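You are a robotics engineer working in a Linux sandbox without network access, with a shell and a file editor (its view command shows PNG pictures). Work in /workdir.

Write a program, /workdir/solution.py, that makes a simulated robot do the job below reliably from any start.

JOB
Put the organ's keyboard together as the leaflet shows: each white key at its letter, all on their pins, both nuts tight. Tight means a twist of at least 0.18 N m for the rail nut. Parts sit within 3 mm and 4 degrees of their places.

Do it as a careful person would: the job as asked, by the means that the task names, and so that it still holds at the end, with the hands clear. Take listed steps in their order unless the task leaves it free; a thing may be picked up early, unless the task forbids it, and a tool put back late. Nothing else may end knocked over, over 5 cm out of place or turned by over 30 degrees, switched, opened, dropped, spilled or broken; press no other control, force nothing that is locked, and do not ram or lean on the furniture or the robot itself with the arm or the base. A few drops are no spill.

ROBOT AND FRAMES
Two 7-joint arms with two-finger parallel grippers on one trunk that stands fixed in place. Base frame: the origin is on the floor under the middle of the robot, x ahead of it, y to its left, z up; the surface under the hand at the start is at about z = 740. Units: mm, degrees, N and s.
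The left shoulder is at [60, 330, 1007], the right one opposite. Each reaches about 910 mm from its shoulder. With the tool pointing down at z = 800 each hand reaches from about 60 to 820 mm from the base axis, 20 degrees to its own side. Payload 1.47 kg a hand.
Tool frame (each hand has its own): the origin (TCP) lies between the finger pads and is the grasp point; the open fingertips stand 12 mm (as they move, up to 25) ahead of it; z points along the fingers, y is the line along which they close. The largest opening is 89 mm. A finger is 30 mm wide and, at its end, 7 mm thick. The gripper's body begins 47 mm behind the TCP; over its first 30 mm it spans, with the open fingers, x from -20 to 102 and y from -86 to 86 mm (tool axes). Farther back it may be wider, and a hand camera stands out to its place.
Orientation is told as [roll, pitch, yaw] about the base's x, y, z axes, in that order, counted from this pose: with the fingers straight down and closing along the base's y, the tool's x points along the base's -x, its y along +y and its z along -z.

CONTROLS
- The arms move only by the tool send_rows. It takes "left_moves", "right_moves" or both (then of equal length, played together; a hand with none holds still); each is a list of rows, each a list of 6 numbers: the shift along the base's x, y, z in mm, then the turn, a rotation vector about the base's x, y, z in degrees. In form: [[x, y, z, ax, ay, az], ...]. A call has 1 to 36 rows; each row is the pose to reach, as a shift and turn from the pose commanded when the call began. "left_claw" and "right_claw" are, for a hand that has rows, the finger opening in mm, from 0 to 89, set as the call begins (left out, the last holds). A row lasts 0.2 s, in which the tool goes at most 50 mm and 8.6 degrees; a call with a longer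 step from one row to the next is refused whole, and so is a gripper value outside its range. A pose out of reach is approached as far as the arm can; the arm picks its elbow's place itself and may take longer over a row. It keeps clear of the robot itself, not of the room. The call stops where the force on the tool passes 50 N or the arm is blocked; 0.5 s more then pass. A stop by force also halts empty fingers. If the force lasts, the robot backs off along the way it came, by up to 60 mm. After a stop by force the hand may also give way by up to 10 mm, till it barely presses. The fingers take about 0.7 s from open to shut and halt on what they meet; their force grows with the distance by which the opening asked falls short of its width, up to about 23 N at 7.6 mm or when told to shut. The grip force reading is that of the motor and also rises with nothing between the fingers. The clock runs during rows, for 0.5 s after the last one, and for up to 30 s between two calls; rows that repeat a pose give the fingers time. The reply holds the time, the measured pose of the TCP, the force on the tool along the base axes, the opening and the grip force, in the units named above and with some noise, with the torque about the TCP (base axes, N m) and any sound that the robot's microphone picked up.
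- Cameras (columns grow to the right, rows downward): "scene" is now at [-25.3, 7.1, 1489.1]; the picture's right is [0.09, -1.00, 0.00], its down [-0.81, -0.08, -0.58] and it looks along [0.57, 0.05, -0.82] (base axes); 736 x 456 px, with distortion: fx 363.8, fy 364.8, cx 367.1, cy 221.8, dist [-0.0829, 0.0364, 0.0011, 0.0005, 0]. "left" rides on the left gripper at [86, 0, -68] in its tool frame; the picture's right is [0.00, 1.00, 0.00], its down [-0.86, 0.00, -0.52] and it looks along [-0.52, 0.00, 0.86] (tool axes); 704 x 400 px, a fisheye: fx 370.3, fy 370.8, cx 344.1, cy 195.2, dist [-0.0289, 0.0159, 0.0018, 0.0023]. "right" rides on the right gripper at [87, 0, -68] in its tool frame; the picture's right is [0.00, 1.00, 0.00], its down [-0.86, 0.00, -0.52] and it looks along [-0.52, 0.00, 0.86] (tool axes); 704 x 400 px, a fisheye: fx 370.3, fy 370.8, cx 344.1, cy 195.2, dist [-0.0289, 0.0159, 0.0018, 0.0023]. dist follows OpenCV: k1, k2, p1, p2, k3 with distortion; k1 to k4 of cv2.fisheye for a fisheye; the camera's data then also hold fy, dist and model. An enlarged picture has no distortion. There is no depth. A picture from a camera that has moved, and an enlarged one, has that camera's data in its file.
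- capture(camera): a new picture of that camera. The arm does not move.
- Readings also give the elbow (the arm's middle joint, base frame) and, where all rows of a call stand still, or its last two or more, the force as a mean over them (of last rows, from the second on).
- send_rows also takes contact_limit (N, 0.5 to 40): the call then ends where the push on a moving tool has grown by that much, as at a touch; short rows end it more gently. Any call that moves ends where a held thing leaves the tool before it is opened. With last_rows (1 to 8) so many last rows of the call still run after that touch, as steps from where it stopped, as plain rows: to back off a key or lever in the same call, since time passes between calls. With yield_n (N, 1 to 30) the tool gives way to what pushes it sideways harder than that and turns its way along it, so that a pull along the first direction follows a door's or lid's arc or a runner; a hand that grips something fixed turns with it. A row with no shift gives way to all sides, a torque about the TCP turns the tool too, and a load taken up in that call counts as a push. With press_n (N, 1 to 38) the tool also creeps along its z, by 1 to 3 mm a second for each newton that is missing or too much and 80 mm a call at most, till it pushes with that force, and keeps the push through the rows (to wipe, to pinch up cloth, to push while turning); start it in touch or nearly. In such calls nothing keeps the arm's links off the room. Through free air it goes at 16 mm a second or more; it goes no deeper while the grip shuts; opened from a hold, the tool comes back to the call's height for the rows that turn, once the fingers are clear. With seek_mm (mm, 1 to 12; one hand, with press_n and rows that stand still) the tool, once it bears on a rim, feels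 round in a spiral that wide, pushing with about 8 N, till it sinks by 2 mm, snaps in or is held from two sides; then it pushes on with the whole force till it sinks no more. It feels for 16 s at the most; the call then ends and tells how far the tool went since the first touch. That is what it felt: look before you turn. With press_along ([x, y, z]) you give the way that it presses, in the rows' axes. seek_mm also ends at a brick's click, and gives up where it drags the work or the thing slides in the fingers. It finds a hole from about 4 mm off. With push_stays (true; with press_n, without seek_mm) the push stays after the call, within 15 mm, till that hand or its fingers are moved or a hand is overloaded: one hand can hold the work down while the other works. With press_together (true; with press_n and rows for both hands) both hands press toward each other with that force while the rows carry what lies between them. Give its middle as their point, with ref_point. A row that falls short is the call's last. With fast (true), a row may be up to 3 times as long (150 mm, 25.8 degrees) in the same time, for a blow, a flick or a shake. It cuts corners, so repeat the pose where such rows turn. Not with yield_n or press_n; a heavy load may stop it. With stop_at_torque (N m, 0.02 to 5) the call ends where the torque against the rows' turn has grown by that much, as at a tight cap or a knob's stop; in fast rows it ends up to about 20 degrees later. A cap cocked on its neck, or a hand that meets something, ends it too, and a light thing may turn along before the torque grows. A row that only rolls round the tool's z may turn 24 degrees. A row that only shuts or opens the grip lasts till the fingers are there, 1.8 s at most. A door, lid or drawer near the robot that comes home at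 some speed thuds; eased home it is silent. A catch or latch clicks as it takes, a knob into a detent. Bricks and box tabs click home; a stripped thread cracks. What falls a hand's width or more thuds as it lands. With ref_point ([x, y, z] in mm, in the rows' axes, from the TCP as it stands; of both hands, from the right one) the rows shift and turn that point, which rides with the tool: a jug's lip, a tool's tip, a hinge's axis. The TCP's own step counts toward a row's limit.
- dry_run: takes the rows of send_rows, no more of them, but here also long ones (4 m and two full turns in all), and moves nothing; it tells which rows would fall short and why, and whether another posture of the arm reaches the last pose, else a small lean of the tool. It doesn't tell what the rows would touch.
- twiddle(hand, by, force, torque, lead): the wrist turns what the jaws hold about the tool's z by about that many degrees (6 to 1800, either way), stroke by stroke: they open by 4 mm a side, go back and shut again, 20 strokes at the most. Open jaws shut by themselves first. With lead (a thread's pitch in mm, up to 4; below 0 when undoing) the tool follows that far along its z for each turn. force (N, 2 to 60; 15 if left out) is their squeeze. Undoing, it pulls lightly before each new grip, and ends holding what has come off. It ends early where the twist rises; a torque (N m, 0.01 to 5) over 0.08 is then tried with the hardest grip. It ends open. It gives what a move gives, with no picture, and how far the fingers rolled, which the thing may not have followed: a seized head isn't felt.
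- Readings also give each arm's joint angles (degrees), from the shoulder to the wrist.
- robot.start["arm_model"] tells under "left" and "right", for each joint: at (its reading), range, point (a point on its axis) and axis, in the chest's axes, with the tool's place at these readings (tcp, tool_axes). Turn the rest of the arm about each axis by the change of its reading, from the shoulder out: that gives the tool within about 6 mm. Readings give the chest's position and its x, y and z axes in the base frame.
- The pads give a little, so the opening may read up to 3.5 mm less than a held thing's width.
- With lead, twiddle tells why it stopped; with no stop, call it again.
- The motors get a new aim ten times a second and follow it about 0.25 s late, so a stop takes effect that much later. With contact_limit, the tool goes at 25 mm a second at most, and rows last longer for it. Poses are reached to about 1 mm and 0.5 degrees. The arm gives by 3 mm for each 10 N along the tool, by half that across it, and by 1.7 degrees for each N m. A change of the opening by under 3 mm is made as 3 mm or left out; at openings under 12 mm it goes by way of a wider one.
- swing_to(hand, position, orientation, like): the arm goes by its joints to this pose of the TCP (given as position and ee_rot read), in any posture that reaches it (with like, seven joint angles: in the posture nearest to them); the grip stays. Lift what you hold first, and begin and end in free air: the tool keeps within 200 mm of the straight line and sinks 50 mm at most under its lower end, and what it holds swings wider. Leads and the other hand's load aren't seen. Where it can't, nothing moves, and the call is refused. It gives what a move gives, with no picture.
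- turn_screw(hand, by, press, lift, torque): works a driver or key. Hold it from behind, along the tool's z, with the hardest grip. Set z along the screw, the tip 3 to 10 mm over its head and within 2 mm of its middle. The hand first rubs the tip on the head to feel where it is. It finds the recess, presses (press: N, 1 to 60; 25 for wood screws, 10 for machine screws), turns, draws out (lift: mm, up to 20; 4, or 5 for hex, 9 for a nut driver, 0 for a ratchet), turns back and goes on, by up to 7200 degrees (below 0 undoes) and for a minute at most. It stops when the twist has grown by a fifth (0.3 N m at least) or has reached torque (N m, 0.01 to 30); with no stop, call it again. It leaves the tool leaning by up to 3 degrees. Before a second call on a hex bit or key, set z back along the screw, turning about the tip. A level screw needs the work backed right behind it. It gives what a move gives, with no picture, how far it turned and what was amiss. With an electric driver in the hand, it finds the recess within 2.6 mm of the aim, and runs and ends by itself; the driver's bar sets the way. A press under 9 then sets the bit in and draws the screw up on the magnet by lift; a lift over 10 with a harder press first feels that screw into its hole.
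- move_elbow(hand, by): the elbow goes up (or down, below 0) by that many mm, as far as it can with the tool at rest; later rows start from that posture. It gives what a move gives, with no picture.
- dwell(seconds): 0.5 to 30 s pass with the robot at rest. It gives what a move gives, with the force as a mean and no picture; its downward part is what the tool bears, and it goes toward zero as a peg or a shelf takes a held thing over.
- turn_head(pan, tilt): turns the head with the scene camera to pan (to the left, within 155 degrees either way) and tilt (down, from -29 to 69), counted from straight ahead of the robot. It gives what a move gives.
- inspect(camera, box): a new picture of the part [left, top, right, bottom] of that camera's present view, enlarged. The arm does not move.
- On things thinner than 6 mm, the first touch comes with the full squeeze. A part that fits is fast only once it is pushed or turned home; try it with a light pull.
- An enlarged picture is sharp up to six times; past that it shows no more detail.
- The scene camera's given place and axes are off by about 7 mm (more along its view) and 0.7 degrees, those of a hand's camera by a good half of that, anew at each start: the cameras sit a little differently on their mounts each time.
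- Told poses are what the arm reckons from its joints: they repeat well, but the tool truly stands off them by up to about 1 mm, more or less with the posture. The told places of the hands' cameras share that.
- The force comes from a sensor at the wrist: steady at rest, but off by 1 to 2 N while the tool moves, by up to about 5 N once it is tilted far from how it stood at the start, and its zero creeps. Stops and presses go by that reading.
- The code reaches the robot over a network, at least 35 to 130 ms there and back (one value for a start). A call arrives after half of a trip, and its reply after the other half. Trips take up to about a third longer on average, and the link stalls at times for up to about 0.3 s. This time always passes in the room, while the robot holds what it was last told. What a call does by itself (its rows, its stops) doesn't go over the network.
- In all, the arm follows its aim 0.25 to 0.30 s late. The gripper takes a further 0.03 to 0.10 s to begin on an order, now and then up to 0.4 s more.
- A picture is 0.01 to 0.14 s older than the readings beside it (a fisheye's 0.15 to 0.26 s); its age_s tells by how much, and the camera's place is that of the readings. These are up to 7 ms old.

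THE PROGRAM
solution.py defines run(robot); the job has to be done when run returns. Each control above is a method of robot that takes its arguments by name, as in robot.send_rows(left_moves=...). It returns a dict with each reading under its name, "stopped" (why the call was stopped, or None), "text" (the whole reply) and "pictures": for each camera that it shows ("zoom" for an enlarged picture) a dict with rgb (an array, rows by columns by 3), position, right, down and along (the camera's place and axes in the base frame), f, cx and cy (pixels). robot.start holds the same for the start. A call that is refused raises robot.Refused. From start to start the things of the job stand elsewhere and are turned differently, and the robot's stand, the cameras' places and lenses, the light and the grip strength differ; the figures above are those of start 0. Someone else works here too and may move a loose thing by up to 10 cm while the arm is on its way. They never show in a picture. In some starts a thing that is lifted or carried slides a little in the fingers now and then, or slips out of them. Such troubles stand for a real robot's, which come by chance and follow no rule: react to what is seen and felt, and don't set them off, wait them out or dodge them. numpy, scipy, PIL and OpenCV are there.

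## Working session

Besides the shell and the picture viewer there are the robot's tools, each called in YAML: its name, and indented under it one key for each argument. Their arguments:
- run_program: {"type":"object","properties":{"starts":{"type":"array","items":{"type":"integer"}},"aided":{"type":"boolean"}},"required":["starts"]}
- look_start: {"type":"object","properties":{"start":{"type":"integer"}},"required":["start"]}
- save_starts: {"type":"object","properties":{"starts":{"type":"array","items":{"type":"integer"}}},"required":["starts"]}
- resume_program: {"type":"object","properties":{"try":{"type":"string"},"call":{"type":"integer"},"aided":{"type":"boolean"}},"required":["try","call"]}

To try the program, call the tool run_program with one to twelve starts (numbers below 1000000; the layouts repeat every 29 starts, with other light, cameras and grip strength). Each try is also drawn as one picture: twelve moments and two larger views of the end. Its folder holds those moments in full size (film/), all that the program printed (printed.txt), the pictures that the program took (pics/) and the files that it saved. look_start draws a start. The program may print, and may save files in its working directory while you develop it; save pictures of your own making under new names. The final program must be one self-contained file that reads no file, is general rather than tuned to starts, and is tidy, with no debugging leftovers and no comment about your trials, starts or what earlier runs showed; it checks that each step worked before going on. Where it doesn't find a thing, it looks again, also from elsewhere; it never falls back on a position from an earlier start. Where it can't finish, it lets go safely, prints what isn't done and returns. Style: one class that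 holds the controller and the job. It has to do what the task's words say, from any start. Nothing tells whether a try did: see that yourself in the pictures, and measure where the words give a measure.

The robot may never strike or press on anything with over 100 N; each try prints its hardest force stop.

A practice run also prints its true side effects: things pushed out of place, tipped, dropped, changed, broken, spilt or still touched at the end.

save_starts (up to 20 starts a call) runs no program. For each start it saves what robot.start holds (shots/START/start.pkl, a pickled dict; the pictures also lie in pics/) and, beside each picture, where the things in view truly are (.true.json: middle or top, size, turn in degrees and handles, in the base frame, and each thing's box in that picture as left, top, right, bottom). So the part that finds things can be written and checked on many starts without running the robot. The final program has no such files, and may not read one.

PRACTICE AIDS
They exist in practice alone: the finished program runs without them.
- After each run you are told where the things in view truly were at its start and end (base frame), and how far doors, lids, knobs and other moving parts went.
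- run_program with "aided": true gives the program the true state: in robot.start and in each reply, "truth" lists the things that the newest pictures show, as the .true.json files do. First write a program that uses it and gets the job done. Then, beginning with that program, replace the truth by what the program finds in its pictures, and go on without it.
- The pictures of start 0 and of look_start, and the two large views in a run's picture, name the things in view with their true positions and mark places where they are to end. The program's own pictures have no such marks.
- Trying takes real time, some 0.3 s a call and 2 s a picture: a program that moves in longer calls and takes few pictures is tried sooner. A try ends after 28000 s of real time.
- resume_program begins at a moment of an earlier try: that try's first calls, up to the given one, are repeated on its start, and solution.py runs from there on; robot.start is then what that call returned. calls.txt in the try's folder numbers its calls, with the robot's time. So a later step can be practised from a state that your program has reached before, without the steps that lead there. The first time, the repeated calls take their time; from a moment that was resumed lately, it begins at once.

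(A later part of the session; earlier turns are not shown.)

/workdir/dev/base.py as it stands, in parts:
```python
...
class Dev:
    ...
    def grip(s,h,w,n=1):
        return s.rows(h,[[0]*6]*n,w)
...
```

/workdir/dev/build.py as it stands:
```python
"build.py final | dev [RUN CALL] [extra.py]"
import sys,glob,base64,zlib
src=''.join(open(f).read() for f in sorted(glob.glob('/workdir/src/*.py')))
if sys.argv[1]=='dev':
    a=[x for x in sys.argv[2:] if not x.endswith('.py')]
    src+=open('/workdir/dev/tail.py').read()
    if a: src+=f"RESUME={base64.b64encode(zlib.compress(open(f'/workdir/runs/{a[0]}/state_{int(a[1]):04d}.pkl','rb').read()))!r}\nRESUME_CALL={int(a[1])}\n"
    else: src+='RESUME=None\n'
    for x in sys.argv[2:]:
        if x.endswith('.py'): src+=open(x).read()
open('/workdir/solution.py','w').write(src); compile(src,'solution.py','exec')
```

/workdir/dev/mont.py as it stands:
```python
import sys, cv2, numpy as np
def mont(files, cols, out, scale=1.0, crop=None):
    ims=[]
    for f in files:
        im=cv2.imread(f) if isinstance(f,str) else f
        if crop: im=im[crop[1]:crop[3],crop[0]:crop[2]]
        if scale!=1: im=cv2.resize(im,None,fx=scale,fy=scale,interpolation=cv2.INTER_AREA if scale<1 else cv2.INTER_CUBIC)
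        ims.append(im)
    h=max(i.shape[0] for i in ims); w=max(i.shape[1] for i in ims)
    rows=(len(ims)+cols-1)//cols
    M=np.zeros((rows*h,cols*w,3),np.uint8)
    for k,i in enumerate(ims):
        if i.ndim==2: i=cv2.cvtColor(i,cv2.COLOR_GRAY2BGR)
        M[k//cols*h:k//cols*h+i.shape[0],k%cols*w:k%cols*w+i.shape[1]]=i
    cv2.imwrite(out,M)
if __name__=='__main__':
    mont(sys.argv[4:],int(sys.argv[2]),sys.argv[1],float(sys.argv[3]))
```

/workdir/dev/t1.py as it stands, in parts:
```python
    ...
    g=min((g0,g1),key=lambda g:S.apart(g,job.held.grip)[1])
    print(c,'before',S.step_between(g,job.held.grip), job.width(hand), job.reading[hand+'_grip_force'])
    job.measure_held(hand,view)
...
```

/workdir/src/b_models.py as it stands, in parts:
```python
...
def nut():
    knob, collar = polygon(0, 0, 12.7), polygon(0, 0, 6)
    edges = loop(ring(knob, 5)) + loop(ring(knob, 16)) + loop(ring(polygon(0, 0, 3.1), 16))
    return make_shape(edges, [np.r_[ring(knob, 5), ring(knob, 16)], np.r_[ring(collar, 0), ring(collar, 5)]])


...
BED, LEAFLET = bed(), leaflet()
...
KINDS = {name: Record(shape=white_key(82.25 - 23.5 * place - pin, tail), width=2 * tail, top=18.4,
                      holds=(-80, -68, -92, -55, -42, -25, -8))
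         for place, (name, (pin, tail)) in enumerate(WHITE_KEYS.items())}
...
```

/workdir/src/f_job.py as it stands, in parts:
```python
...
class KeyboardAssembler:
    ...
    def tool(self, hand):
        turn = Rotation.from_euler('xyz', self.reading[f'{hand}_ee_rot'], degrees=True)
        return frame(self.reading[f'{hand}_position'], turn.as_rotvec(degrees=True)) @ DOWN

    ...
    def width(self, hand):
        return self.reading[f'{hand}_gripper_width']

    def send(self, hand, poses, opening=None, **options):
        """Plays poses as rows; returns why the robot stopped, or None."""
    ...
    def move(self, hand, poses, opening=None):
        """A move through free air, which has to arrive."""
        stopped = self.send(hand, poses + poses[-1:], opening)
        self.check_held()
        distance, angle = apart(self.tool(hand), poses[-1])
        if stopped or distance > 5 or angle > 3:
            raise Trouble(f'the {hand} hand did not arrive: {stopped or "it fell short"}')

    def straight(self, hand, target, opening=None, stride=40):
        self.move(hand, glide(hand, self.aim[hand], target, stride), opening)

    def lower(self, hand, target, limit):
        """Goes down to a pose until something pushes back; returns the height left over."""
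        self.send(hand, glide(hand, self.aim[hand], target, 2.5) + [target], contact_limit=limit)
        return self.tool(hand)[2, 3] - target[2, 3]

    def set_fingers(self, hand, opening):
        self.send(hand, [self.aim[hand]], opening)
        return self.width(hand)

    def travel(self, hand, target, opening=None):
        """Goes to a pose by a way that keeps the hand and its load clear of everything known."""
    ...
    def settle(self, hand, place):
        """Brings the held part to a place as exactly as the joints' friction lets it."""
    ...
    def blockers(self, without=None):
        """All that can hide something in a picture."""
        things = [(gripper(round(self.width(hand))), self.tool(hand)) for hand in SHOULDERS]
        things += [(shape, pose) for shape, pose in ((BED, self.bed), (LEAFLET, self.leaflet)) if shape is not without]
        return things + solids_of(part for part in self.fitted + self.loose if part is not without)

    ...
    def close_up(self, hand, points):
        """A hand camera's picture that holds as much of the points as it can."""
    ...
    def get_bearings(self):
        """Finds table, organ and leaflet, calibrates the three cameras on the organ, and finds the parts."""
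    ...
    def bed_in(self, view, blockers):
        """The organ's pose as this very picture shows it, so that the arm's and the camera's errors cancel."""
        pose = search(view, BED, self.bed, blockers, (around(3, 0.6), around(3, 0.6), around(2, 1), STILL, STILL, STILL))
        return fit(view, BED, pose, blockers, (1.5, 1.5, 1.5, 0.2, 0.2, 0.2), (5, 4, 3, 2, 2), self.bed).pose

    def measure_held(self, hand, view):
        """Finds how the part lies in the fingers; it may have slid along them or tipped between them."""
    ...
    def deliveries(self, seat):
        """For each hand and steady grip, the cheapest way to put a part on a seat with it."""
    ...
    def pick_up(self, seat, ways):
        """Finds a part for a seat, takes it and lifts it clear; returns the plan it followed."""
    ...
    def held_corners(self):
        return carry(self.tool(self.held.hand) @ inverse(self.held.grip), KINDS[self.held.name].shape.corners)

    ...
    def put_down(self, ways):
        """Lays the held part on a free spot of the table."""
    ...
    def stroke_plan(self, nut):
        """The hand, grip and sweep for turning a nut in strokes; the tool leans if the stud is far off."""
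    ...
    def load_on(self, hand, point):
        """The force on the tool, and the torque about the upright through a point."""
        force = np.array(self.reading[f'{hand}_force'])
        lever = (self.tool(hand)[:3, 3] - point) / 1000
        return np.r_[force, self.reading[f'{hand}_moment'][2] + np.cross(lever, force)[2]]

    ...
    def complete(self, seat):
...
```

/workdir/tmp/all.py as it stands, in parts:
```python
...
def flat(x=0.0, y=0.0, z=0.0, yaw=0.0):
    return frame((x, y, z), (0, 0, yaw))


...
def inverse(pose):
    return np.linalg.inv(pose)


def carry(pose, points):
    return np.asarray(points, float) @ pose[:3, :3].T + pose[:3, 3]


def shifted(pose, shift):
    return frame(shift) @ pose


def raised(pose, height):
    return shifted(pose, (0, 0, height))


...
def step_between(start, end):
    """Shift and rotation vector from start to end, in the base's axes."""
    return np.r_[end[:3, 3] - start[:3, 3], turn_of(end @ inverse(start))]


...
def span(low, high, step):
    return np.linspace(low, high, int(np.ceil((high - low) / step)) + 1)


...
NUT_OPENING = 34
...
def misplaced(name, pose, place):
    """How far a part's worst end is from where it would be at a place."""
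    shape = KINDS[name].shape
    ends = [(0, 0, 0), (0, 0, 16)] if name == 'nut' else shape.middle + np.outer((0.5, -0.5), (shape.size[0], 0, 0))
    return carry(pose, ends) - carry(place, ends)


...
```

```bash
cd /workdir && python3 - <<'E'
import sys; sys.path.insert(0,'dev')
from mont import mont
import cv2
L=[('1','0278'),('17','0278'),('4','0291'),('5','0240'),('1','0491'),('4','0557'),('17','0650'),('5','0825'),('4','0603')]
ims=[cv2.resize(cv2.imread(f'runs/020_start{s}/fit_{c}.jpg'),(520,520),interpolation=cv2.INTER_AREA) for s,c in L]
mont(ims,3,'tmp/m.png')
E
```

```text
(no output)
```

View /workdir/tmp/m.png

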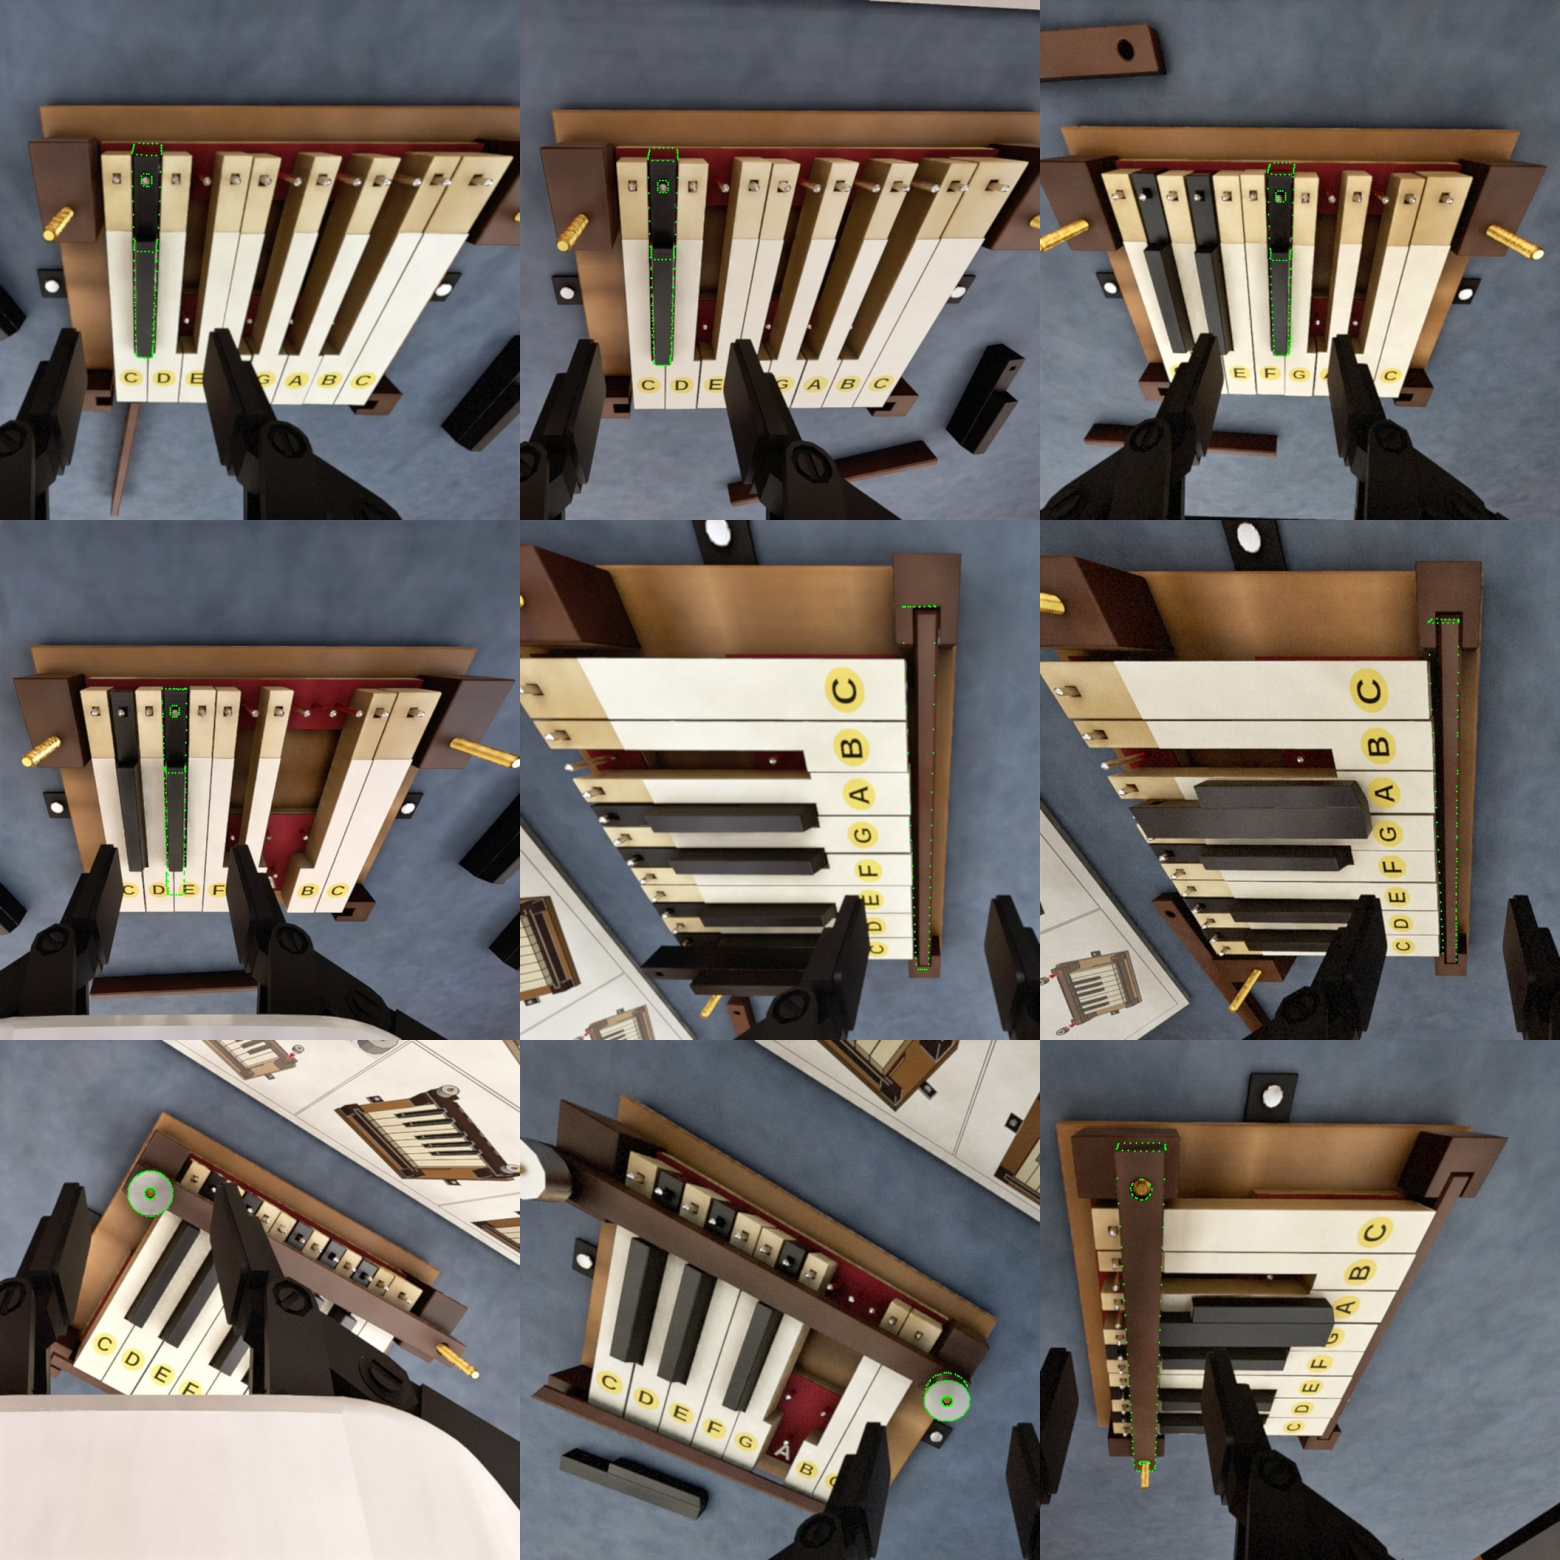

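```bash
cd /workdir && f(){ grep -v "move_elbow" runs/$1/log.txt | awk -v a="$2" -v n=$3 'index($0,a)&&!s{s=1} s&&c<n{print; c++}' | cut -c1-175; echo; }; f 020_start17 "--- front strip" 24; f 020_start5 "--- front strip" 10; f 020_start17 "--- key D" 10;  f 020_start2 "[520 " 12; f 020_start4 "[575 " 7; f 020_start5 "[693 " 7; grep -B8 -A4 "STOP 344" runs/020_start16/log.txt | cut -c1-200; grep -h -A1 "settle" runs/020_start*/log.txt runs/019_start3/log.txt | grep -c .
```

```text
--- front strip (call 513)
    swing_to 518 [-30, -42, 12, 104, 9, 118, -17] -> [0, -40, 0, 104, 0, 116, 0] [ 0.9 -0.6  0.3]
   fit 0520 strip:0.97/64
   fit 0526 strip:0.82/60
[526 t=981 real=1199] pick_up: strip left hold 0 pitch 0 skew 0 twist 15 direct True width 10.0 slid [-0.   -0.09  0.24 -0.01 -0.21  0.15] [35, 30, 18, 103, -13, 49, -7]
   fit 0529 strip:0.70/50 bed:0.75/148
[529 t=984 real=1205] bed_in: [-0.36 -0.85 -0.14 -0.13 -0.11 -0.13]
[534 t=990 real=1210] settle: [-0.31  0.16  0.43 -0.3   0.16 -0.19] [18, 37, 19, 91, -15, 54, -48]
[535 t=992 real=1212] lower: left 5.5 F [-0.2, 0.5, 0.5] stop True
front strip: the front strip did not slide down
[540 t=1017 real=1256] lower: left 2.3 F [-0.3, -0.1, 0.4] stop True
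    swing_to 547 [-43, -45, 16, 104, 13, 119, -25] -> [0, -40, 0, 104, 0, 116, 0] [-0.1  0.8 -0.3]
[555 t=1031 real=1275] take_stock: rail[902, 326]0.89 strip[459, 120]0.67 nut[907, -298]0.93 nut[861, -451]0.90 clutter 164
--- front strip (call 555)
   fit 0557 strip:0.98/64
   fit 0562 strip:0.83/60
[562 t=1065 real=1319] pick_up: strip left hold 0 pitch 0 skew 0 twist 122 direct True width 10.0 slid [ 0.62 -0.05  1.28 -0.01 -0.7   0.18] [36, 10, -8, 132, 2, 38, -124]
   fit 0564 strip:0.69/49 bed:0.75/151
[564 t=1068 real=1324] bed_in: [-0.41 -1.37 -0.25 -0.12 -0.08 -0.22]
[565 t=1069 real=1326] settle: [-0.32  0.03  0.49 -0.03  0.03 -0.35] [45, 36, -15, 92, 10, 53, -63]
[566 t=1071 real=1328] lower: left 6.1 F [-0.3, 0.0, -0.5] stop True
front strip: the front strip did not slide down
[570 t=1096 real=1370] lower: left 1.5 F [0.0, -0.1, 0.5] stop True
[583 t=1107 real=1386] take_stock: rail[902, 326]0.89 strip[459, 120]0.70 nut[907, -298]0.91 nut[861, -451]0.91 clutter 163

--- front strip (call 557)
    swing_to 561 [38, -44, -14, 104, -12, 118, 22] -> [0, -40, 0, 104, 0, 116, 0] [0.  0.8 0.2]
   fit 0563 strip:0.98/64
[565 t=1068 real=1285] lower: left -0.1 F [-0.9, -0.1, 0.1] stop False
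   fit 0568 strip:0.81/59
[568 t=1071 real=1290] pick_up: strip left hold 0 pitch 0 skew 0 twist 51 direct True width 10.1 slid [-0.3   0.1   1.2  -0.07 -0.91  0.33] [27, 4, 7, 139, -1, 36, -49]
   fit 0570 strip:0.73/55 bed:0.67/217
[570 t=1074 real=1295] bed_in: [-0.54 -0.55 -0.05  0.02 -0.08 -0.06]
[575 t=1080 real=1302] settle: [ 0.23  0.04 -0.91 -0.26  0.05 -0.33] [23, 30, 6, 100, -3, 49, -60]
[576 t=1082 real=1305] lower: left 4.2 F [-1.1, -0.3, -0.2] stop True

--- key D (call 54)
   fit 0059 D:0.89/153 E:0.70 F:0.42 G:0.51 A:0.47 B:0.41 wide C:0.43
   fit 0064 D:0.84/78
[64 t=148 real=203] pick_up: D left hold -80 pitch 0 skew 0 twist 2 direct True width 13.3 slid [-0.18  0.16  0.01 -0.02 -0.01  0.1 ] [-18, 28, 16, 106, -10, 47, 5]
   fit 0066 D:0.79/77 bed:0.64/329
[66 t=153 real=209] bed_in: [-0.08 -0.25  0.33  0.16 -0.25 -0.21]
[68 t=155 real=211] settle: [ 0.21 -0.36 -0.15  0.21 -0.32 -0.51] [11, 47, 20, 75, -18, 60, 34]
[69 t=157 real=213] lower: left 18.8 F [0.2, 0.1, 0.8] stop True
key D: the key D did not slide down
[74 t=168 real=225] lower: left 2.8 F [0.0, -0.2, 0.7] stop True

[520 t=958 real=1161] pick_up: nut left hold 0 pitch 0 skew 0 twist 132 direct True width 24.4 slid [-0.43  0.04  1.5   0.02  0.08  0.01] [44, 35, 6, 95, -5, 51, -129]
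   fit 0522 nut:0.93/84 bed:0.77/155
[522 t=962 real=1167] bed_in: [-0.21 -0.31 -0.4  -0.02 -0.01 -0.24]
[526 t=967 real=1171] settle: [ 0.13 -0.35 -0.07  0.13 -0.39 -0.07] [17, 49, -11, 65, 9, 67, -114]
[527 t=968 real=1173] lower: left 14.0 F [0.5, 0.1, -0.6] stop True
left nut: the left nut did not slide down
[531 t=978 real=1185] lower: left 14.5 F [0.7, -0.1, 0.1] stop True
   STOP 532 979.1 stopped in row 1 (left hand): the force on the tool passed its limit at 50 N (the readings [459.7, 120.4, 786.8] [260.3, -330.1, 1236.9]
[544 t=989 real=1200] take_stock:  clutter 150
--- left nut (call 544)
SKIPPING 'nut'
--- right nut (call 544)

[575 t=1038 real=1303] pick_up: rail left hold 0 pitch 25 skew 15 twist 68 direct False width 18.0 slid [-1.76  0.03 -1.46  0.26 -1.86 -0.52] [10, 64, -5, 48, 32, 60, -78]
[577 t=1047 real=1314] lower: left 5.6 F [1.3, 0.3, 0.3] stop True
--- hold-down rail (call 579)
   HEARD 583 heard: thud, thud
   fit 0584 rail:0.70/132
   fit 0589 rail:0.69/102
[589 t=1070 real=1337] pick_up: rail right hold 50 pitch 0 skew 0 twist 17 direct True width 18.0 slid [ 0.24  0.05 -0.76  0.03 -0.    0.36] [37, 45, 14, 79, -12, 57, 24]

[693 t=1355 real=1735] bed_in: [-0.58  0.22 -0.08 -0.01 -0.17 -0.05]
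   fit 0693 rail:0.77/58 rail:0.75
[693 t=1355 real=1736] find_on_seat: rail [ 0.63  0.05  1.28  0.48  0.06 -0.54]
--- left nut (call 693)
   HEARD 697 heard: thud
   fit 0698 nut:0.83/92
   fit 0703 nut:0.72/85

[326 t=608 real=734] find_on_seat: black [ 0.83  0.24  0.95  0.83  0.25 -0.05]
--- black key 5 (call 326)
   fit 0331 black:0.67/144
   fit 0336 black:0.62/119 black:0.60 black:0.55
[336 t=627 real=750] pick_up: black right hold -60 pitch 0 skew 0 twist -54 direct False width 10.7 slid [-0.08 -0.24  0.39  0.25  0.14  0.21] [26, 61, -11, 48, 10, 72, -58]
[338 t=638 real=760] lower: left 2.0 F [0.6, 0.3, 1.2] stop True
--- black key 5 (call 340)
    move_elbow 343 [86, -4, -58, 128, -4, 54, 120] -> [86, -4, -58, 128, -4, 54, 120] [0.  0.  0.1]
   STOP 344 647.3 stopped in row 12 (right hand): the arm was blocked (forearm on something outside); the co [259.9, 330.1, 1237.0] [315.8, -269.7, 1142.9]
    swing_to 345 [77, -52, -30, 119, -26, 107, 70] -> [0, -40, 0, 104, 0, 116, 0] [-55.9 -59.9  94.8]
   fit 0347 black:0.63/137
    move_elbow 348 [25, 37, 30, 89, -21, 59, 152] -> [33, 35, 21, 90, -14, 58, 148] [-0.1 -0.1 -0.1]
   fit 0353 black:0.48/121 black:0.46 black:0.43
425
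```

```bash
cd /workdir && cat > dev/x_exp.py <<'E'
def EXTRA(job):
    job.get_bearings()
    seats=job.open_seats; strip_seat,rail_seat,nut_seat=seats[13],seats[14],seats[15]
    job.open_seats=seats[13:]
    ways=job.deliveries(strip_seat); plan=job.pick_up(strip_seat,ways); hand=plan.hand; pose=plan.seat_pose
    def measure():
        job.travel(hand, job.bed@raised(pose,47)@job.held.grip)
        view=job.close_up(hand, np.r_[job.held_corners(), carry(job.bed, BED.corners)]); job.measure_held(hand,view)
        in_hand=job.tool(hand)@inverse(job.held.grip)
        print('grip',step_between(plan.grip.pose,job.held.grip),'tool x',job.tool(hand)[:3,0])
        return job.bed_in(view, job.blockers(BED)+[(KINDS['strip'].shape,in_hand)])
    for axis in (0,1):
        bed=measure()
        for d in (0,-.6,.6,-1.2,1.2,-1.8,1.8,-2.6,2.6):
            off=np.zeros(3); off[axis]=d
            job.settle(hand,bed@shifted(pose,off+(0,0,27)))
            err=misplaced('strip',job.tool(hand)@inverse(job.held.grip),bed@raised(pose,27))
            left=job.lower(hand,raised(job.aim[hand],-13),1.5)
            e2=misplaced('strip',job.tool(hand)@inverse(job.held.grip),bed@pose)
            print('PECK',axis,d,err[:,:2].ravel(),'->',e2.ravel(),job.reading[hand+'_force'],job.reading[hand+'_moment'])
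            job.straight(hand,raised(job.aim[hand],13-left),stride=6)
    measure(); job.put_down(ways)
    job.open_seats=seats[14:]; job.complete(rail_seat); job.open_seats=seats[15:]
    old=KeyboardAssembler.tighten
    def tighten(self,nut):
        plan=self.stroke_plan(nut); hand=plan.hand
        self.travel(hand, raised(nut.pose @ plan.grip, 40), NUT_OPENING)
        view = self.close_up(hand, carry(self.bed, BED.corners))
        place = self.bed_in(view, self.blockers(BED)) @ inverse(self.bed) @ nut.pose
        self.lower(hand, place @ plan.grip, 5); hard=0
        for k in range(26):
            idle=self.load_on(hand,place[:3,3]); self.set_fingers(hand,0)
            turn=[raised(place,-u/3)@flat(yaw=-plan.sweep*u)@plan.grip for u in span(0,1,6/plan.sweep)]
            if k*plan.sweep<1900: self.send(hand,turn[1:]); print('S',k,self.width(hand),self.load_on(hand,place[:3,3])-idle)
            else:
                row=[]
                for p in turn[1:]:
                    self.send(hand,[p]); row.append(f'{(self.load_on(hand,place[:3,3])-idle)[3]:.2f}/{self.width(hand)}')
                print('T',k,' '.join(row),self.reading[hand+'_grip_force']); hard+=float(row[-1].split('/')[0])>.15
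            self.set_fingers(hand,NUT_OPENING)
            if hard>=3: break
            if k<19: place=raised(place,-1/3)
            self.move(hand,[place@flat(yaw=-a)@plan.grip for a in span(0,plan.sweep,8)[-2::-1]])
        self.straight(hand, raised(self.aim[hand], 45))
    KeyboardAssembler.tighten=tighten
    job.complete(nut_seat)
E
python3 dev/build.py dev dev/x_exp.py
```

```text
(no output)
```

run_program:
  starts: [3,7]

```text
start 3: the program ran to its end; ended at 336 s after 206 calls; force stops 0; side effects: none; picture: runs/021_start3/film.png
truly, at the start (base frame, mm): white organ key middle [592.0, -230.0, 749.0], turned -91.0 degrees; black organ key middle [662.0, 443.0, 754.0], turned -107.0 degrees; white organ key middle [531.0, 388.0, 749.0], turned -92.0 degrees; black organ key middle [707.0, 236.0, 754.0], turned -81.0 degrees; white organ key middle [483.0, 191.0, 749.0], turned -69.0 degrees; white organ key middle [534.0, -417.0, 749.0], turned -1.0 degrees; black organ key middle [656.0, -183.0, 754.0], turned -84.0 degrees; white organ key middle [553.0, 556.0, 749.0], turned 58.0 degrees; black organ key middle [506.0, -290.0, 754.0], turned 78.0 degrees; white organ key middle [696.0, -333.0, 749.0], turned -84.0 degrees; black organ key middle [771.0, -162.0, 754.0], turned 161.0 degrees; white organ key middle [551.0, 329.0, 749.0], turned -92.0 degrees; wide organ key middle [615.0, -136.0, 749.0], turned -90.0 degrees; front strip middle [412.0, 80.0, 751.0], turned -177.0 degrees; hold-down rail middle [801.0, 243.0, 746.0], turned -94.0 degrees; rail nut middle [871.0, -231.0, 748.0], turned 102.0 degrees
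truly, at the end (base frame, mm): white organ key middle [592.0, -230.0, 749.0], turned -91.0 degrees; black organ key middle [662.0, 443.0, 754.0], turned -107.0 degrees; white organ key middle [531.0, 388.0, 749.0], turned -92.0 degrees; black organ key middle [707.0, 236.0, 754.0], turned -81.0 degrees; white organ key middle [483.0, 191.0, 749.0], turned -69.0 degrees; white organ key middle [534.0, -417.0, 749.0], turned -1.0 degrees; black organ key middle [656.0, -183.0, 754.0], turned -84.0 degrees; white organ key middle [553.0, 556.0, 749.0], turned 58.0 degrees; black organ key middle [506.0, -290.0, 754.0], turned 78.0 degrees; white organ key middle [696.0, -333.0, 749.0], turned -84.0 degrees; black organ key middle [771.0, -162.0, 754.0], turned 161.0 degrees; white organ key middle [551.0, 329.0, 749.0], turned -92.0 degrees; wide organ key middle [615.0, -136.0, 749.0], turned -90.0 degrees; front strip middle [420.0, 119.0, 751.0], turned -180.0 degrees; hold-down rail middle [460.0, 120.0, 768.0], turned -120.0 degrees; rail nut middle [871.0, -231.0, 748.0], turned 102.0 degrees
Traceback (most recent call last):
  File "solution.py", line 1274, in complete
    raise Trouble(f'the {seat.label} could not be fitted')
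RuntimeError: the hold-down rail could not be fitted

start 7: the program ran to its end; ended at 757 s after 484 calls; force stops 0; side effects: none; picture: runs/021_start7/film.png
truly, at the start (base frame, mm): white organ key middle [595.0, -132.0, 749.0], turned -91.0 degrees; black organ key middle [573.0, 581.0, 754.0], turned -180.0 degrees; white organ key middle [596.0, 488.0, 749.0], turned -88.0 degrees; black organ key middle [606.0, 384.0, 754.0], turned -91.0 degrees; white organ key middle [588.0, 335.0, 749.0], turned -80.0 degrees; white organ key middle [430.0, -308.0, 749.0], turned 104.0 degrees; black organ key middle [625.0, -89.0, 754.0], turned -87.0 degrees; white organ key middle [396.0, 550.0, 749.0], turned -61.0 degrees; black organ key middle [569.0, -185.0, 754.0], turned -86.0 degrees; white organ key middle [571.0, -227.0, 749.0], turned -94.0 degrees; black organ key middle [747.0, -86.0, 754.0], turned 166.0 degrees; white organ key middle [565.0, 441.0, 749.0], turned -86.0 degrees; wide organ key middle [579.0, -35.0, 749.0], turned -85.0 degrees; front strip middle [377.0, 90.0, 751.0], turned -33.0 degrees; hold-down rail middle [407.0, 318.0, 746.0], turned -73.0 degrees; rail nut middle [711.0, -189.0, 748.0], turned -164.0 degrees
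truly, at the end (base frame, mm): white organ key middle [595.0, -132.0, 749.0], turned -91.0 degrees; black organ key middle [573.0, 581.0, 754.0], turned -180.0 degrees; white organ key middle [596.0, 488.0, 749.0], turned -88.0 degrees; black organ key middle [606.0, 384.0, 754.0], turned -91.0 degrees; white organ key middle [588.0, 335.0, 749.0], turned -80.0 degrees; white organ key middle [430.0, -308.0, 749.0], turned 104.0 degrees; black organ key middle [625.0, -89.0, 754.0], turned -87.0 degrees; white organ key middle [396.0, 550.0, 749.0], turned -61.0 degrees; black organ key middle [569.0, -185.0, 754.0], turned -86.0 degrees; white organ key middle [571.0, -227.0, 749.0], turned -94.0 degrees; black organ key middle [747.0, -86.0, 754.0], turned 166.0 degrees; white organ key middle [565.0, 441.0, 749.0], turned -86.0 degrees; wide organ key middle [579.0, -35.0, 749.0], turned -85.0 degrees; front strip middle [460.0, 121.0, 751.0], turned -121.0 degrees; hold-down rail middle [725.0, 149.0, 788.0], turned -90.0 degrees; rail nut middle [724.0, 262.0, 802.0], turned -116.0 degrees
```

```bash
cd /workdir && for r in 021_start3 021_start7; do grep -h "^PECK\|^grip\|^T \|^S 1[2-9]\|rail:\|nut:\|HEARD\|STOP\|bed_in" runs/$r/log.txt | grep -v "   fit" | cut -c1-250; echo; done; grep "take_stock\|pick_up" runs/021_start3/log.txt | cut -c1-200 | tail -8
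```

```text
grip [-0.96  0.07  1.24 -0.    0.95 -0.07] tool x [0.   1.   0.01]
[52 t=122 real=130] bed_in: [-0.12 -0.41  0.31 -0.08  0.04 -0.05]
PECK 0 0 [-0.35  0.4  -0.45  0.4 ] -> [ 0.07  0.59 15.13 -0.03  0.59 14.61] [-0.2, 0.3, -0.1] [0.02, 0.0, 0.0]
PECK 0 -0.6 [-0.99  0.3  -1.12  0.3 ] -> [-0.62  0.04 15.44 -0.75  0.04 15.3 ] [0.3, -0.1, -0.2] [0.04, -0.02, 0.0]
PECK 0 0.6 [1.01 0.   0.88 0.  ] -> [ 0.54  0.19 19.23  0.79  0.19 18.71] [-0.3, 0.5, 0.1] [0.02, 0.01, 0.04]
PECK 0 -1.2 [-0.89 -0.1  -1.02 -0.1 ] -> [-0.23 -0.36 16.04 -0.33 -0.36 15.91] [-0.2, 0.4, 0.0] [0.04, -0.03, 0.0]
PECK 0 1.2 [ 1.61 -0.2   1.48 -0.2 ] -> [ 1.34  0.04 19.84  1.59  0.04 19.7 ] [-0.6, 0.2, 0.0] [0.06, 0.01, 0.07]
PECK 0 -1.8 [-1.7   0.1  -1.79  0.1 ] -> [-1.53  0.24 19.74 -1.63  0.24 19.61] [0.0, -0.1, -0.7] [0.03, 0.01, 0.0]
PECK 0 1.8 [ 2.26 -0.6   2.13 -0.6 ] -> [ 2.18 -0.46 20.24  2.05 -0.46 20.1 ] [-0.2, -0.3, 0.2] [0.08, -0.03, 0.01]
PECK 0 -2.6 [-2.74 -0.2  -2.87 -0.2 ] -> [-2.42  0.54 20.05 -2.15  0.54 20.68] [0.0, 0.3, 0.1] [-0.05, 0.01, 0.0]
PECK 0 2.6 [2.46 0.35 2.73 0.35] -> [ 2.08  0.34 20.05  2.35  0.34 20.68] [-0.2, 0.0, -0.1] [0.05, -0.04, 0.01]
grip [ 0.6   0.1   2.56 -0.01  2.32 -0.11] tool x [-0.    1.   -0.01]
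[95 t=176 real=183] bed_in: [-0.2  -0.56  0.   -0.01  0.02 -0.02]
PECK 1 0 [-0.29  0.08 -0.01  0.08] -> [-0.19 -0.29 12.7   0.14 -0.29 13.75] [-0.2, 0.5, 0.0] [-0.07, -0.03, 0.02]
PECK 1 -0.6 [-0.29 -1.02 -0.01 -1.02] -> [-0.12 -1.02 14.55  0.14 -1.02 13.69] [-0.1, 0.2, -0.2] [-0.02, -0.01, 0.01]
PECK 1 0.6 [-0.26  0.28  0.09  0.28] -> [-0.25  0.58 14.35  0.1   0.58 13.49] [0.1, 0.0, 0.4] [0.02, 0.0, 0.0]
PECK 1 -1.2 [-0.43 -1.32 -0.18 -1.32] -> [-0.42 -1.57 14.06 -0.16 -1.57 13.58] [0.0, 0.1, 0.3] [-0.03, -0.02, 0.01]
PECK 1 1.2 [0.17 0.78 0.42 0.78] -> [ 0.21  0.78 14.65  0.54  0.78 13.79] [-0.1, 0.1, 0.0] [-0.01, -0.02, 0.0]
PECK 1 -1.8 [-0.   -1.82  0.33 -1.82] -> [ 0.21 -2.02 14.45  0.54 -2.02 13.59] [0.0, 0.2, -0.7] [-0.04, -0.01, 0.01]
PECK 1 1.8 [ 0.92  1.31 -0.74  1.31] -> [ 0.73  1.41 20.   -0.93  1.42 21.05] [-0.2, 0.2, -0.3] [-0.02, -0.03, 0.01]
PECK 1 -2.6 [-0.1  -2.99  0.23 -2.99] -> [-0.49 -3.09 13.3  -0.16 -3.09 14.35] [0.3, 0.6, -0.1] [-0.08, 0.04, 0.02]
PECK 1 2.6 [-0.33  2.28 -0.08  2.28] -> [-0.32  2.23 20.34 -0.06  2.24 19.09] [0.2, 0.0, 0.3] [-0.01, 0.01, -0.01]
grip [ 1.48  0.06  3.9  -0.02  3.26 -0.07] tool x [-0.    1.   -0.05]
[137 t=232 real=242] bed_in: [-0.1  -0.53  0.1   0.    0.06 -0.06]
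hold-down rail: no hand can get at the rail part
hold-down rail: no hand can get at the rail part
hold-down rail: the rail part is no longer where it was seen
hold-down rail: the rail part is no longer where it was seen
hold-down rail: the rail part is no longer where it was seen

grip [ 3.02  0.27  0.02 -0.   -0.05 -0.17] tool x [ 0.   -1.    0.01]
[52 t=123 real=132] bed_in: [-0.09  0.65  0.   -0.06  0.08  0.1 ]
PECK 0 0 [-0.4   0.39 -0.3   0.4 ] -> [ 0.04  0.07 20.7   0.14  0.07 20.69] [0.2, 0.0, -0.1] [0.0, 0.03, 0.0]
PECK 0 -0.6 [-0.75 -0.25 -0.64 -0.25] -> [-0.61 -0.88 19.99 -0.5  -0.88 19.59] [0.2, -1.3, 0.4] [0.02, 0.01, -0.02]
PECK 0 0.6 [0.3  0.25 0.4  0.25] -> [ 0.74  0.02 20.39  0.84  0.02 19.99] [-0.1, -0.2, 0.3] [0.02, 0.02, -0.02]
PECK 0 -1.2 [-1.65  0.25 -1.54  0.25] -> [-1.01  0.27 20.06 -0.9   0.28 21.57] [0.0, -0.1, -0.3] [0.02, 0.0, 0.0]
PECK 0 1.2 [ 0.9  -0.01  1.   -0.  ] -> [ 1.52 -0.43 20.6   1.24 -0.43 20.59] [-0.5, -0.2, 0.1] [-0.02, 0.02, -0.05]
PECK 0 -1.8 [-1.75  0.39 -1.64  0.39] -> [-1.38  0.37 20.38 -0.51  0.37 19.59] [1.0, 0.1, -0.5] [0.06, -0.04, 0.1]
PECK 0 1.8 [1.9  0.29 2.   0.3 ] -> [ 2.04 -0.08 21.69  2.14 -0.08 21.29] [0.1, -0.2, 0.0] [0.0, 0.01, 0.0]
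PECK 0 -2.6 [-2.3   0.19 -2.2   0.2 ] -> [-2.15  0.22 21.59 -1.66  0.22 21.19] [0.2, -0.1, -0.1] [0.02, -0.01, 0.02]
PECK 0 2.6 [ 2.75 -0.51  2.86 -0.51] -> [ 2.99 -0.78 20.92  3.1  -0.78 21.28] [0.1, -0.2, 0.4] [-0.03, -0.02, 0.02]
grip [ 0.99  0.18 -0.08 -0.    0.76 -0.17] tool x [ 0. -1. -0.]
[98 t=179 real=189] bed_in: [-0.08  0.56 -0.14 -0.04  0.05  0.06]
PECK 1 0 [-0.42  0.42 -0.17  0.42] -> [-0.39  0.64 13.93 -0.14  0.64 14.31] [0.1, -0.1, -0.3] [0.03, 0.03, 0.0]
PECK 1 -0.6 [-0.35 -0.38 -0.12 -0.38] -> [-0.27 -0.06 13.93 -0.05 -0.06 14.3 ] [0.2, -0.3, -0.3] [0.04, 0.01, -0.01]
PECK 1 0.6 [-0.02  0.52  0.23  0.52] -> [-0.24  0.74 14.13  0.01  0.74 14.51] [0.0, -0.2, -0.1] [0.01, 0.01, 0.0]
PECK 1 -1.2 [-0.25 -1.18 -0.02 -1.18] -> [-0.22 -0.56 18.03  0.   -0.56 18.4 ] [-0.1, 0.0, -0.3] [0.04, -0.01, 0.0]
PECK 1 1.2 [0.18 1.02 0.43 1.02] -> [ 0.1   0.63 18.11 -0.03  0.63 17.72] [-0.2, -0.6, -0.3] [0.0, -0.02, 0.0]
PECK 1 -1.8 [ 0.38 -1.18  0.63 -1.18] -> [ 0.4  -0.52 19.2   0.27 -0.52 18.43] [-0.3, 0.5, -0.2] [0.09, 0.02, -0.04]
PECK 1 1.8 [0.2  1.42 0.43 1.42] -> [-0.23  0.74 20.73 -0.39  0.74 21.1 ] [-0.1, -1.5, -0.7] [-0.06, 0.02, 0.02]
PECK 1 -2.6 [-0.7  -2.38 -0.47 -2.38] -> [ 0.31 -3.01 20.02  0.16 -3.01 20.01] [-0.1, -0.3, 0.3] [-0.04, 0.0, -0.02]
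PECK 1 2.6 [-0.75  1.71 -0.52  1.72] -> [ 0.22  2.68 21.68  0.45  2.68 20.14] [-0.1, 0.3, 1.4] [0.24, -0.04, -0.01]
grip [ 2.19  0.14 -0.69  0.    1.17 -0.21] tool x [-0.01 -1.    0.02]
[146 t=239 real=251] bed_in: [-0.06 -0.35 -0.08  0.01  0.08 -0.3 ]
[163 t=268 real=278] bed_in: [ 0.08  0.02  0.42  0.01 -0.19  0.08]
[173 t=282 real=291] bed_in: [ 0.03 -0.05  0.29  0.02 -0.13  0.05]
[202 t=344 real=344] bed_in: [ 0.12 -0.21 -0.05 -0.01  0.04  0.05]
[210 t=354 real=354] bed_in: [ 0.28 -0.4   0.24 -0.02 -0.02  0.03]
[212 t=361 real=360] bed_in: [ 0.36  0.02  0.98 -0.03 -0.25 -0.01]
S 12 24.5 [ 0.5 -0.1  0.   0. ]
S 13 24.5 [ 0.2  -2.7  -0.3   0.03]
S 14 24.5 [0.2  0.2  0.   0.01]
S 15 24.5 [ 0.2  -1.7   0.   -0.02]
T 16 0.02/24.5 0.03/24.5 0.01/24.5 0.02/24.5 0.02/24.5 0.02/24.5 0.01/24.5 0.02/24.5 -0.00/24.5 -0.02/24.5 0.02/24.5 0.01/24.5 0.02/24.5 0.03/24.5 0.02/24.5 0.01/24.5 -0.01/24.5 0.03/24.5 0.03/24.5 0.03/24.5 27.9
T 17 0.02/24.5 0.01/24.5 0.01/24.5 0.01/24.5 0.02/24.5 0.01/24.5 0.02/24.5 0.03/24.5 0.01/24.5 0.02/24.5 0.03/24.5 0.03/24.5 0.01/24.5 -0.00/24.5 0.03/24.5 0.01/24.5 0.09/24.5 0.19/24.5 0.23/24.5 0.33/24.8 27.8
T 18 0.29/24.8 0.21/25.2 0.13/24.8 0.10/24.5 0.30/24.5 0.29/24.8 0.21/25.2 0.16/25.2 0.05/24.8 0.26/24.5 0.26/24.8 0.21/25.2 0.16/25.2 -0.01/24.8 0.23/24.5 0.29/24.8 0.21/25.2 0.16/25.2 0.10/24.8 0.23/24.5 28.4
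T 19 0.33/24.8 0.21/25.2 0.19/25.2 0.09/24.8 0.20/24.5 0.31/24.8 0.23/25.2 0.19/25.2 0.09/24.8 0.19/24.5 0.37/24.8 0.27/25.2 0.22/25.2 0.13/24.8 0.15/24.5 0.33/24.8 0.26/25.2 0.21/25.2 0.11/24.8 0.15/24.5 27.9
T 20 0.34/24.8 0.28/25.2 0.18/25.2 0.13/24.8 0.10/24.5 0.29/24.5 0.29/24.8 0.17/25.2 0.15/24.8 0.07/24.5 0.29/24.5 0.30/24.8 0.19/25.2 0.17/25.2 0.09/24.8 0.28/24.5 0.26/24.8 0.24/25.2 0.17/25.2 0.06/24.8 27.7
T 21 0.28/24.5 0.31/24.8 0.21/25.2 0.09/25.2 0.04/24.8 0.23/24.5 0.30/24.8 0.20/25.2 0.17/25.2 0.05/24.8 0.24/24.5 0.30/24.8 0.24/25.2 0.18/25.2 0.11/24.8 0.22/24.5 0.32/24.8 0.25/25.2 0.18/25.2 0.11/24.8 28.2
T 22 0.20/24.5 0.24/24.8 0.24/25.2 0.19/25.2 0.11/24.8 0.16/24.5 0.34/24.8 0.27/25.2 0.15/25.2 0.10/24.8 0.15/24.5 0.33/24.8 0.29/25.2 0.21/25.2 0.11/24.8 0.15/24.5 0.34/24.8 0.27/25.2 0.18/25.2 0.09/24.8 27.8
T 23 0.13/24.5 0.31/24.8 0.29/24.8 0.21/25.2 0.15/24.8 0.14/24.5 0.17/24.5 0.29/24.8 0.21/25.2 0.14/24.8 0.08/24.5 0.28/24.5 0.29/24.8 0.23/25.2 0.15/25.2 0.07/24.8 0.29/24.5 0.32/24.8 0.23/25.2 0.14/25.2 27.6
T 24 0.06/24.8 0.24/24.5 0.30/24.8 0.24/25.2 0.14/25.2 0.05/24.8 0.27/24.5 0.33/24.8 0.23/25.2 0.17/25.2 0.07/24.8 0.27/24.5 0.32/24.8 0.24/25.2 0.15/25.2 0.06/24.8 0.24/24.5 0.31/24.8 0.23/25.2 0.18/25.2 27.9

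[41 t=82 real=97] take_stock: E[484, 191]0.95 A[697, -333]0.92 D[532, 389]0.90 wide C[616, -136]0.90 C[593, -230]0.87 B[552, 330]0.86 F[536, -418]0.86 G[555, 556]0.85 rail[801, 243]0.81 strip[412, 80]
[49 t=117 real=123] pick_up: strip left hold 0 pitch 0 skew 0 twist -38 direct True width 10.1 slid [ 1.34  0.03 -0.41 -0.   -0.65  0.01] [4, 8, 31, 136, -7, 38, 43]
[157 t=260 real=273] take_stock: rail[801, 244]0.82 nut[635, -341]0.52 clutter 64
[165 t=266 real=284] take_stock: rail[801, 243]0.81 nut[635, -341]0.51 clutter 64
[172 t=288 real=300] pick_up: rail left hold -25 pitch 35 skew 15 twist 85 direct False width 17.9 slid [-1.69  0.21 -0.44  0.39  0.32 -0.54] [-18, 74, 46, 45, -11, 62, -79]
[191 t=311 real=327] take_stock: rail[474, 121]0.69 nut[635, -341]0.53 nut[963, -455]0.45 clutter 0
[204 t=327 real=344] take_stock: rail[474, 121]0.69 nut[635, -341]0.51 nut[963, -455]0.44 clutter 0
```

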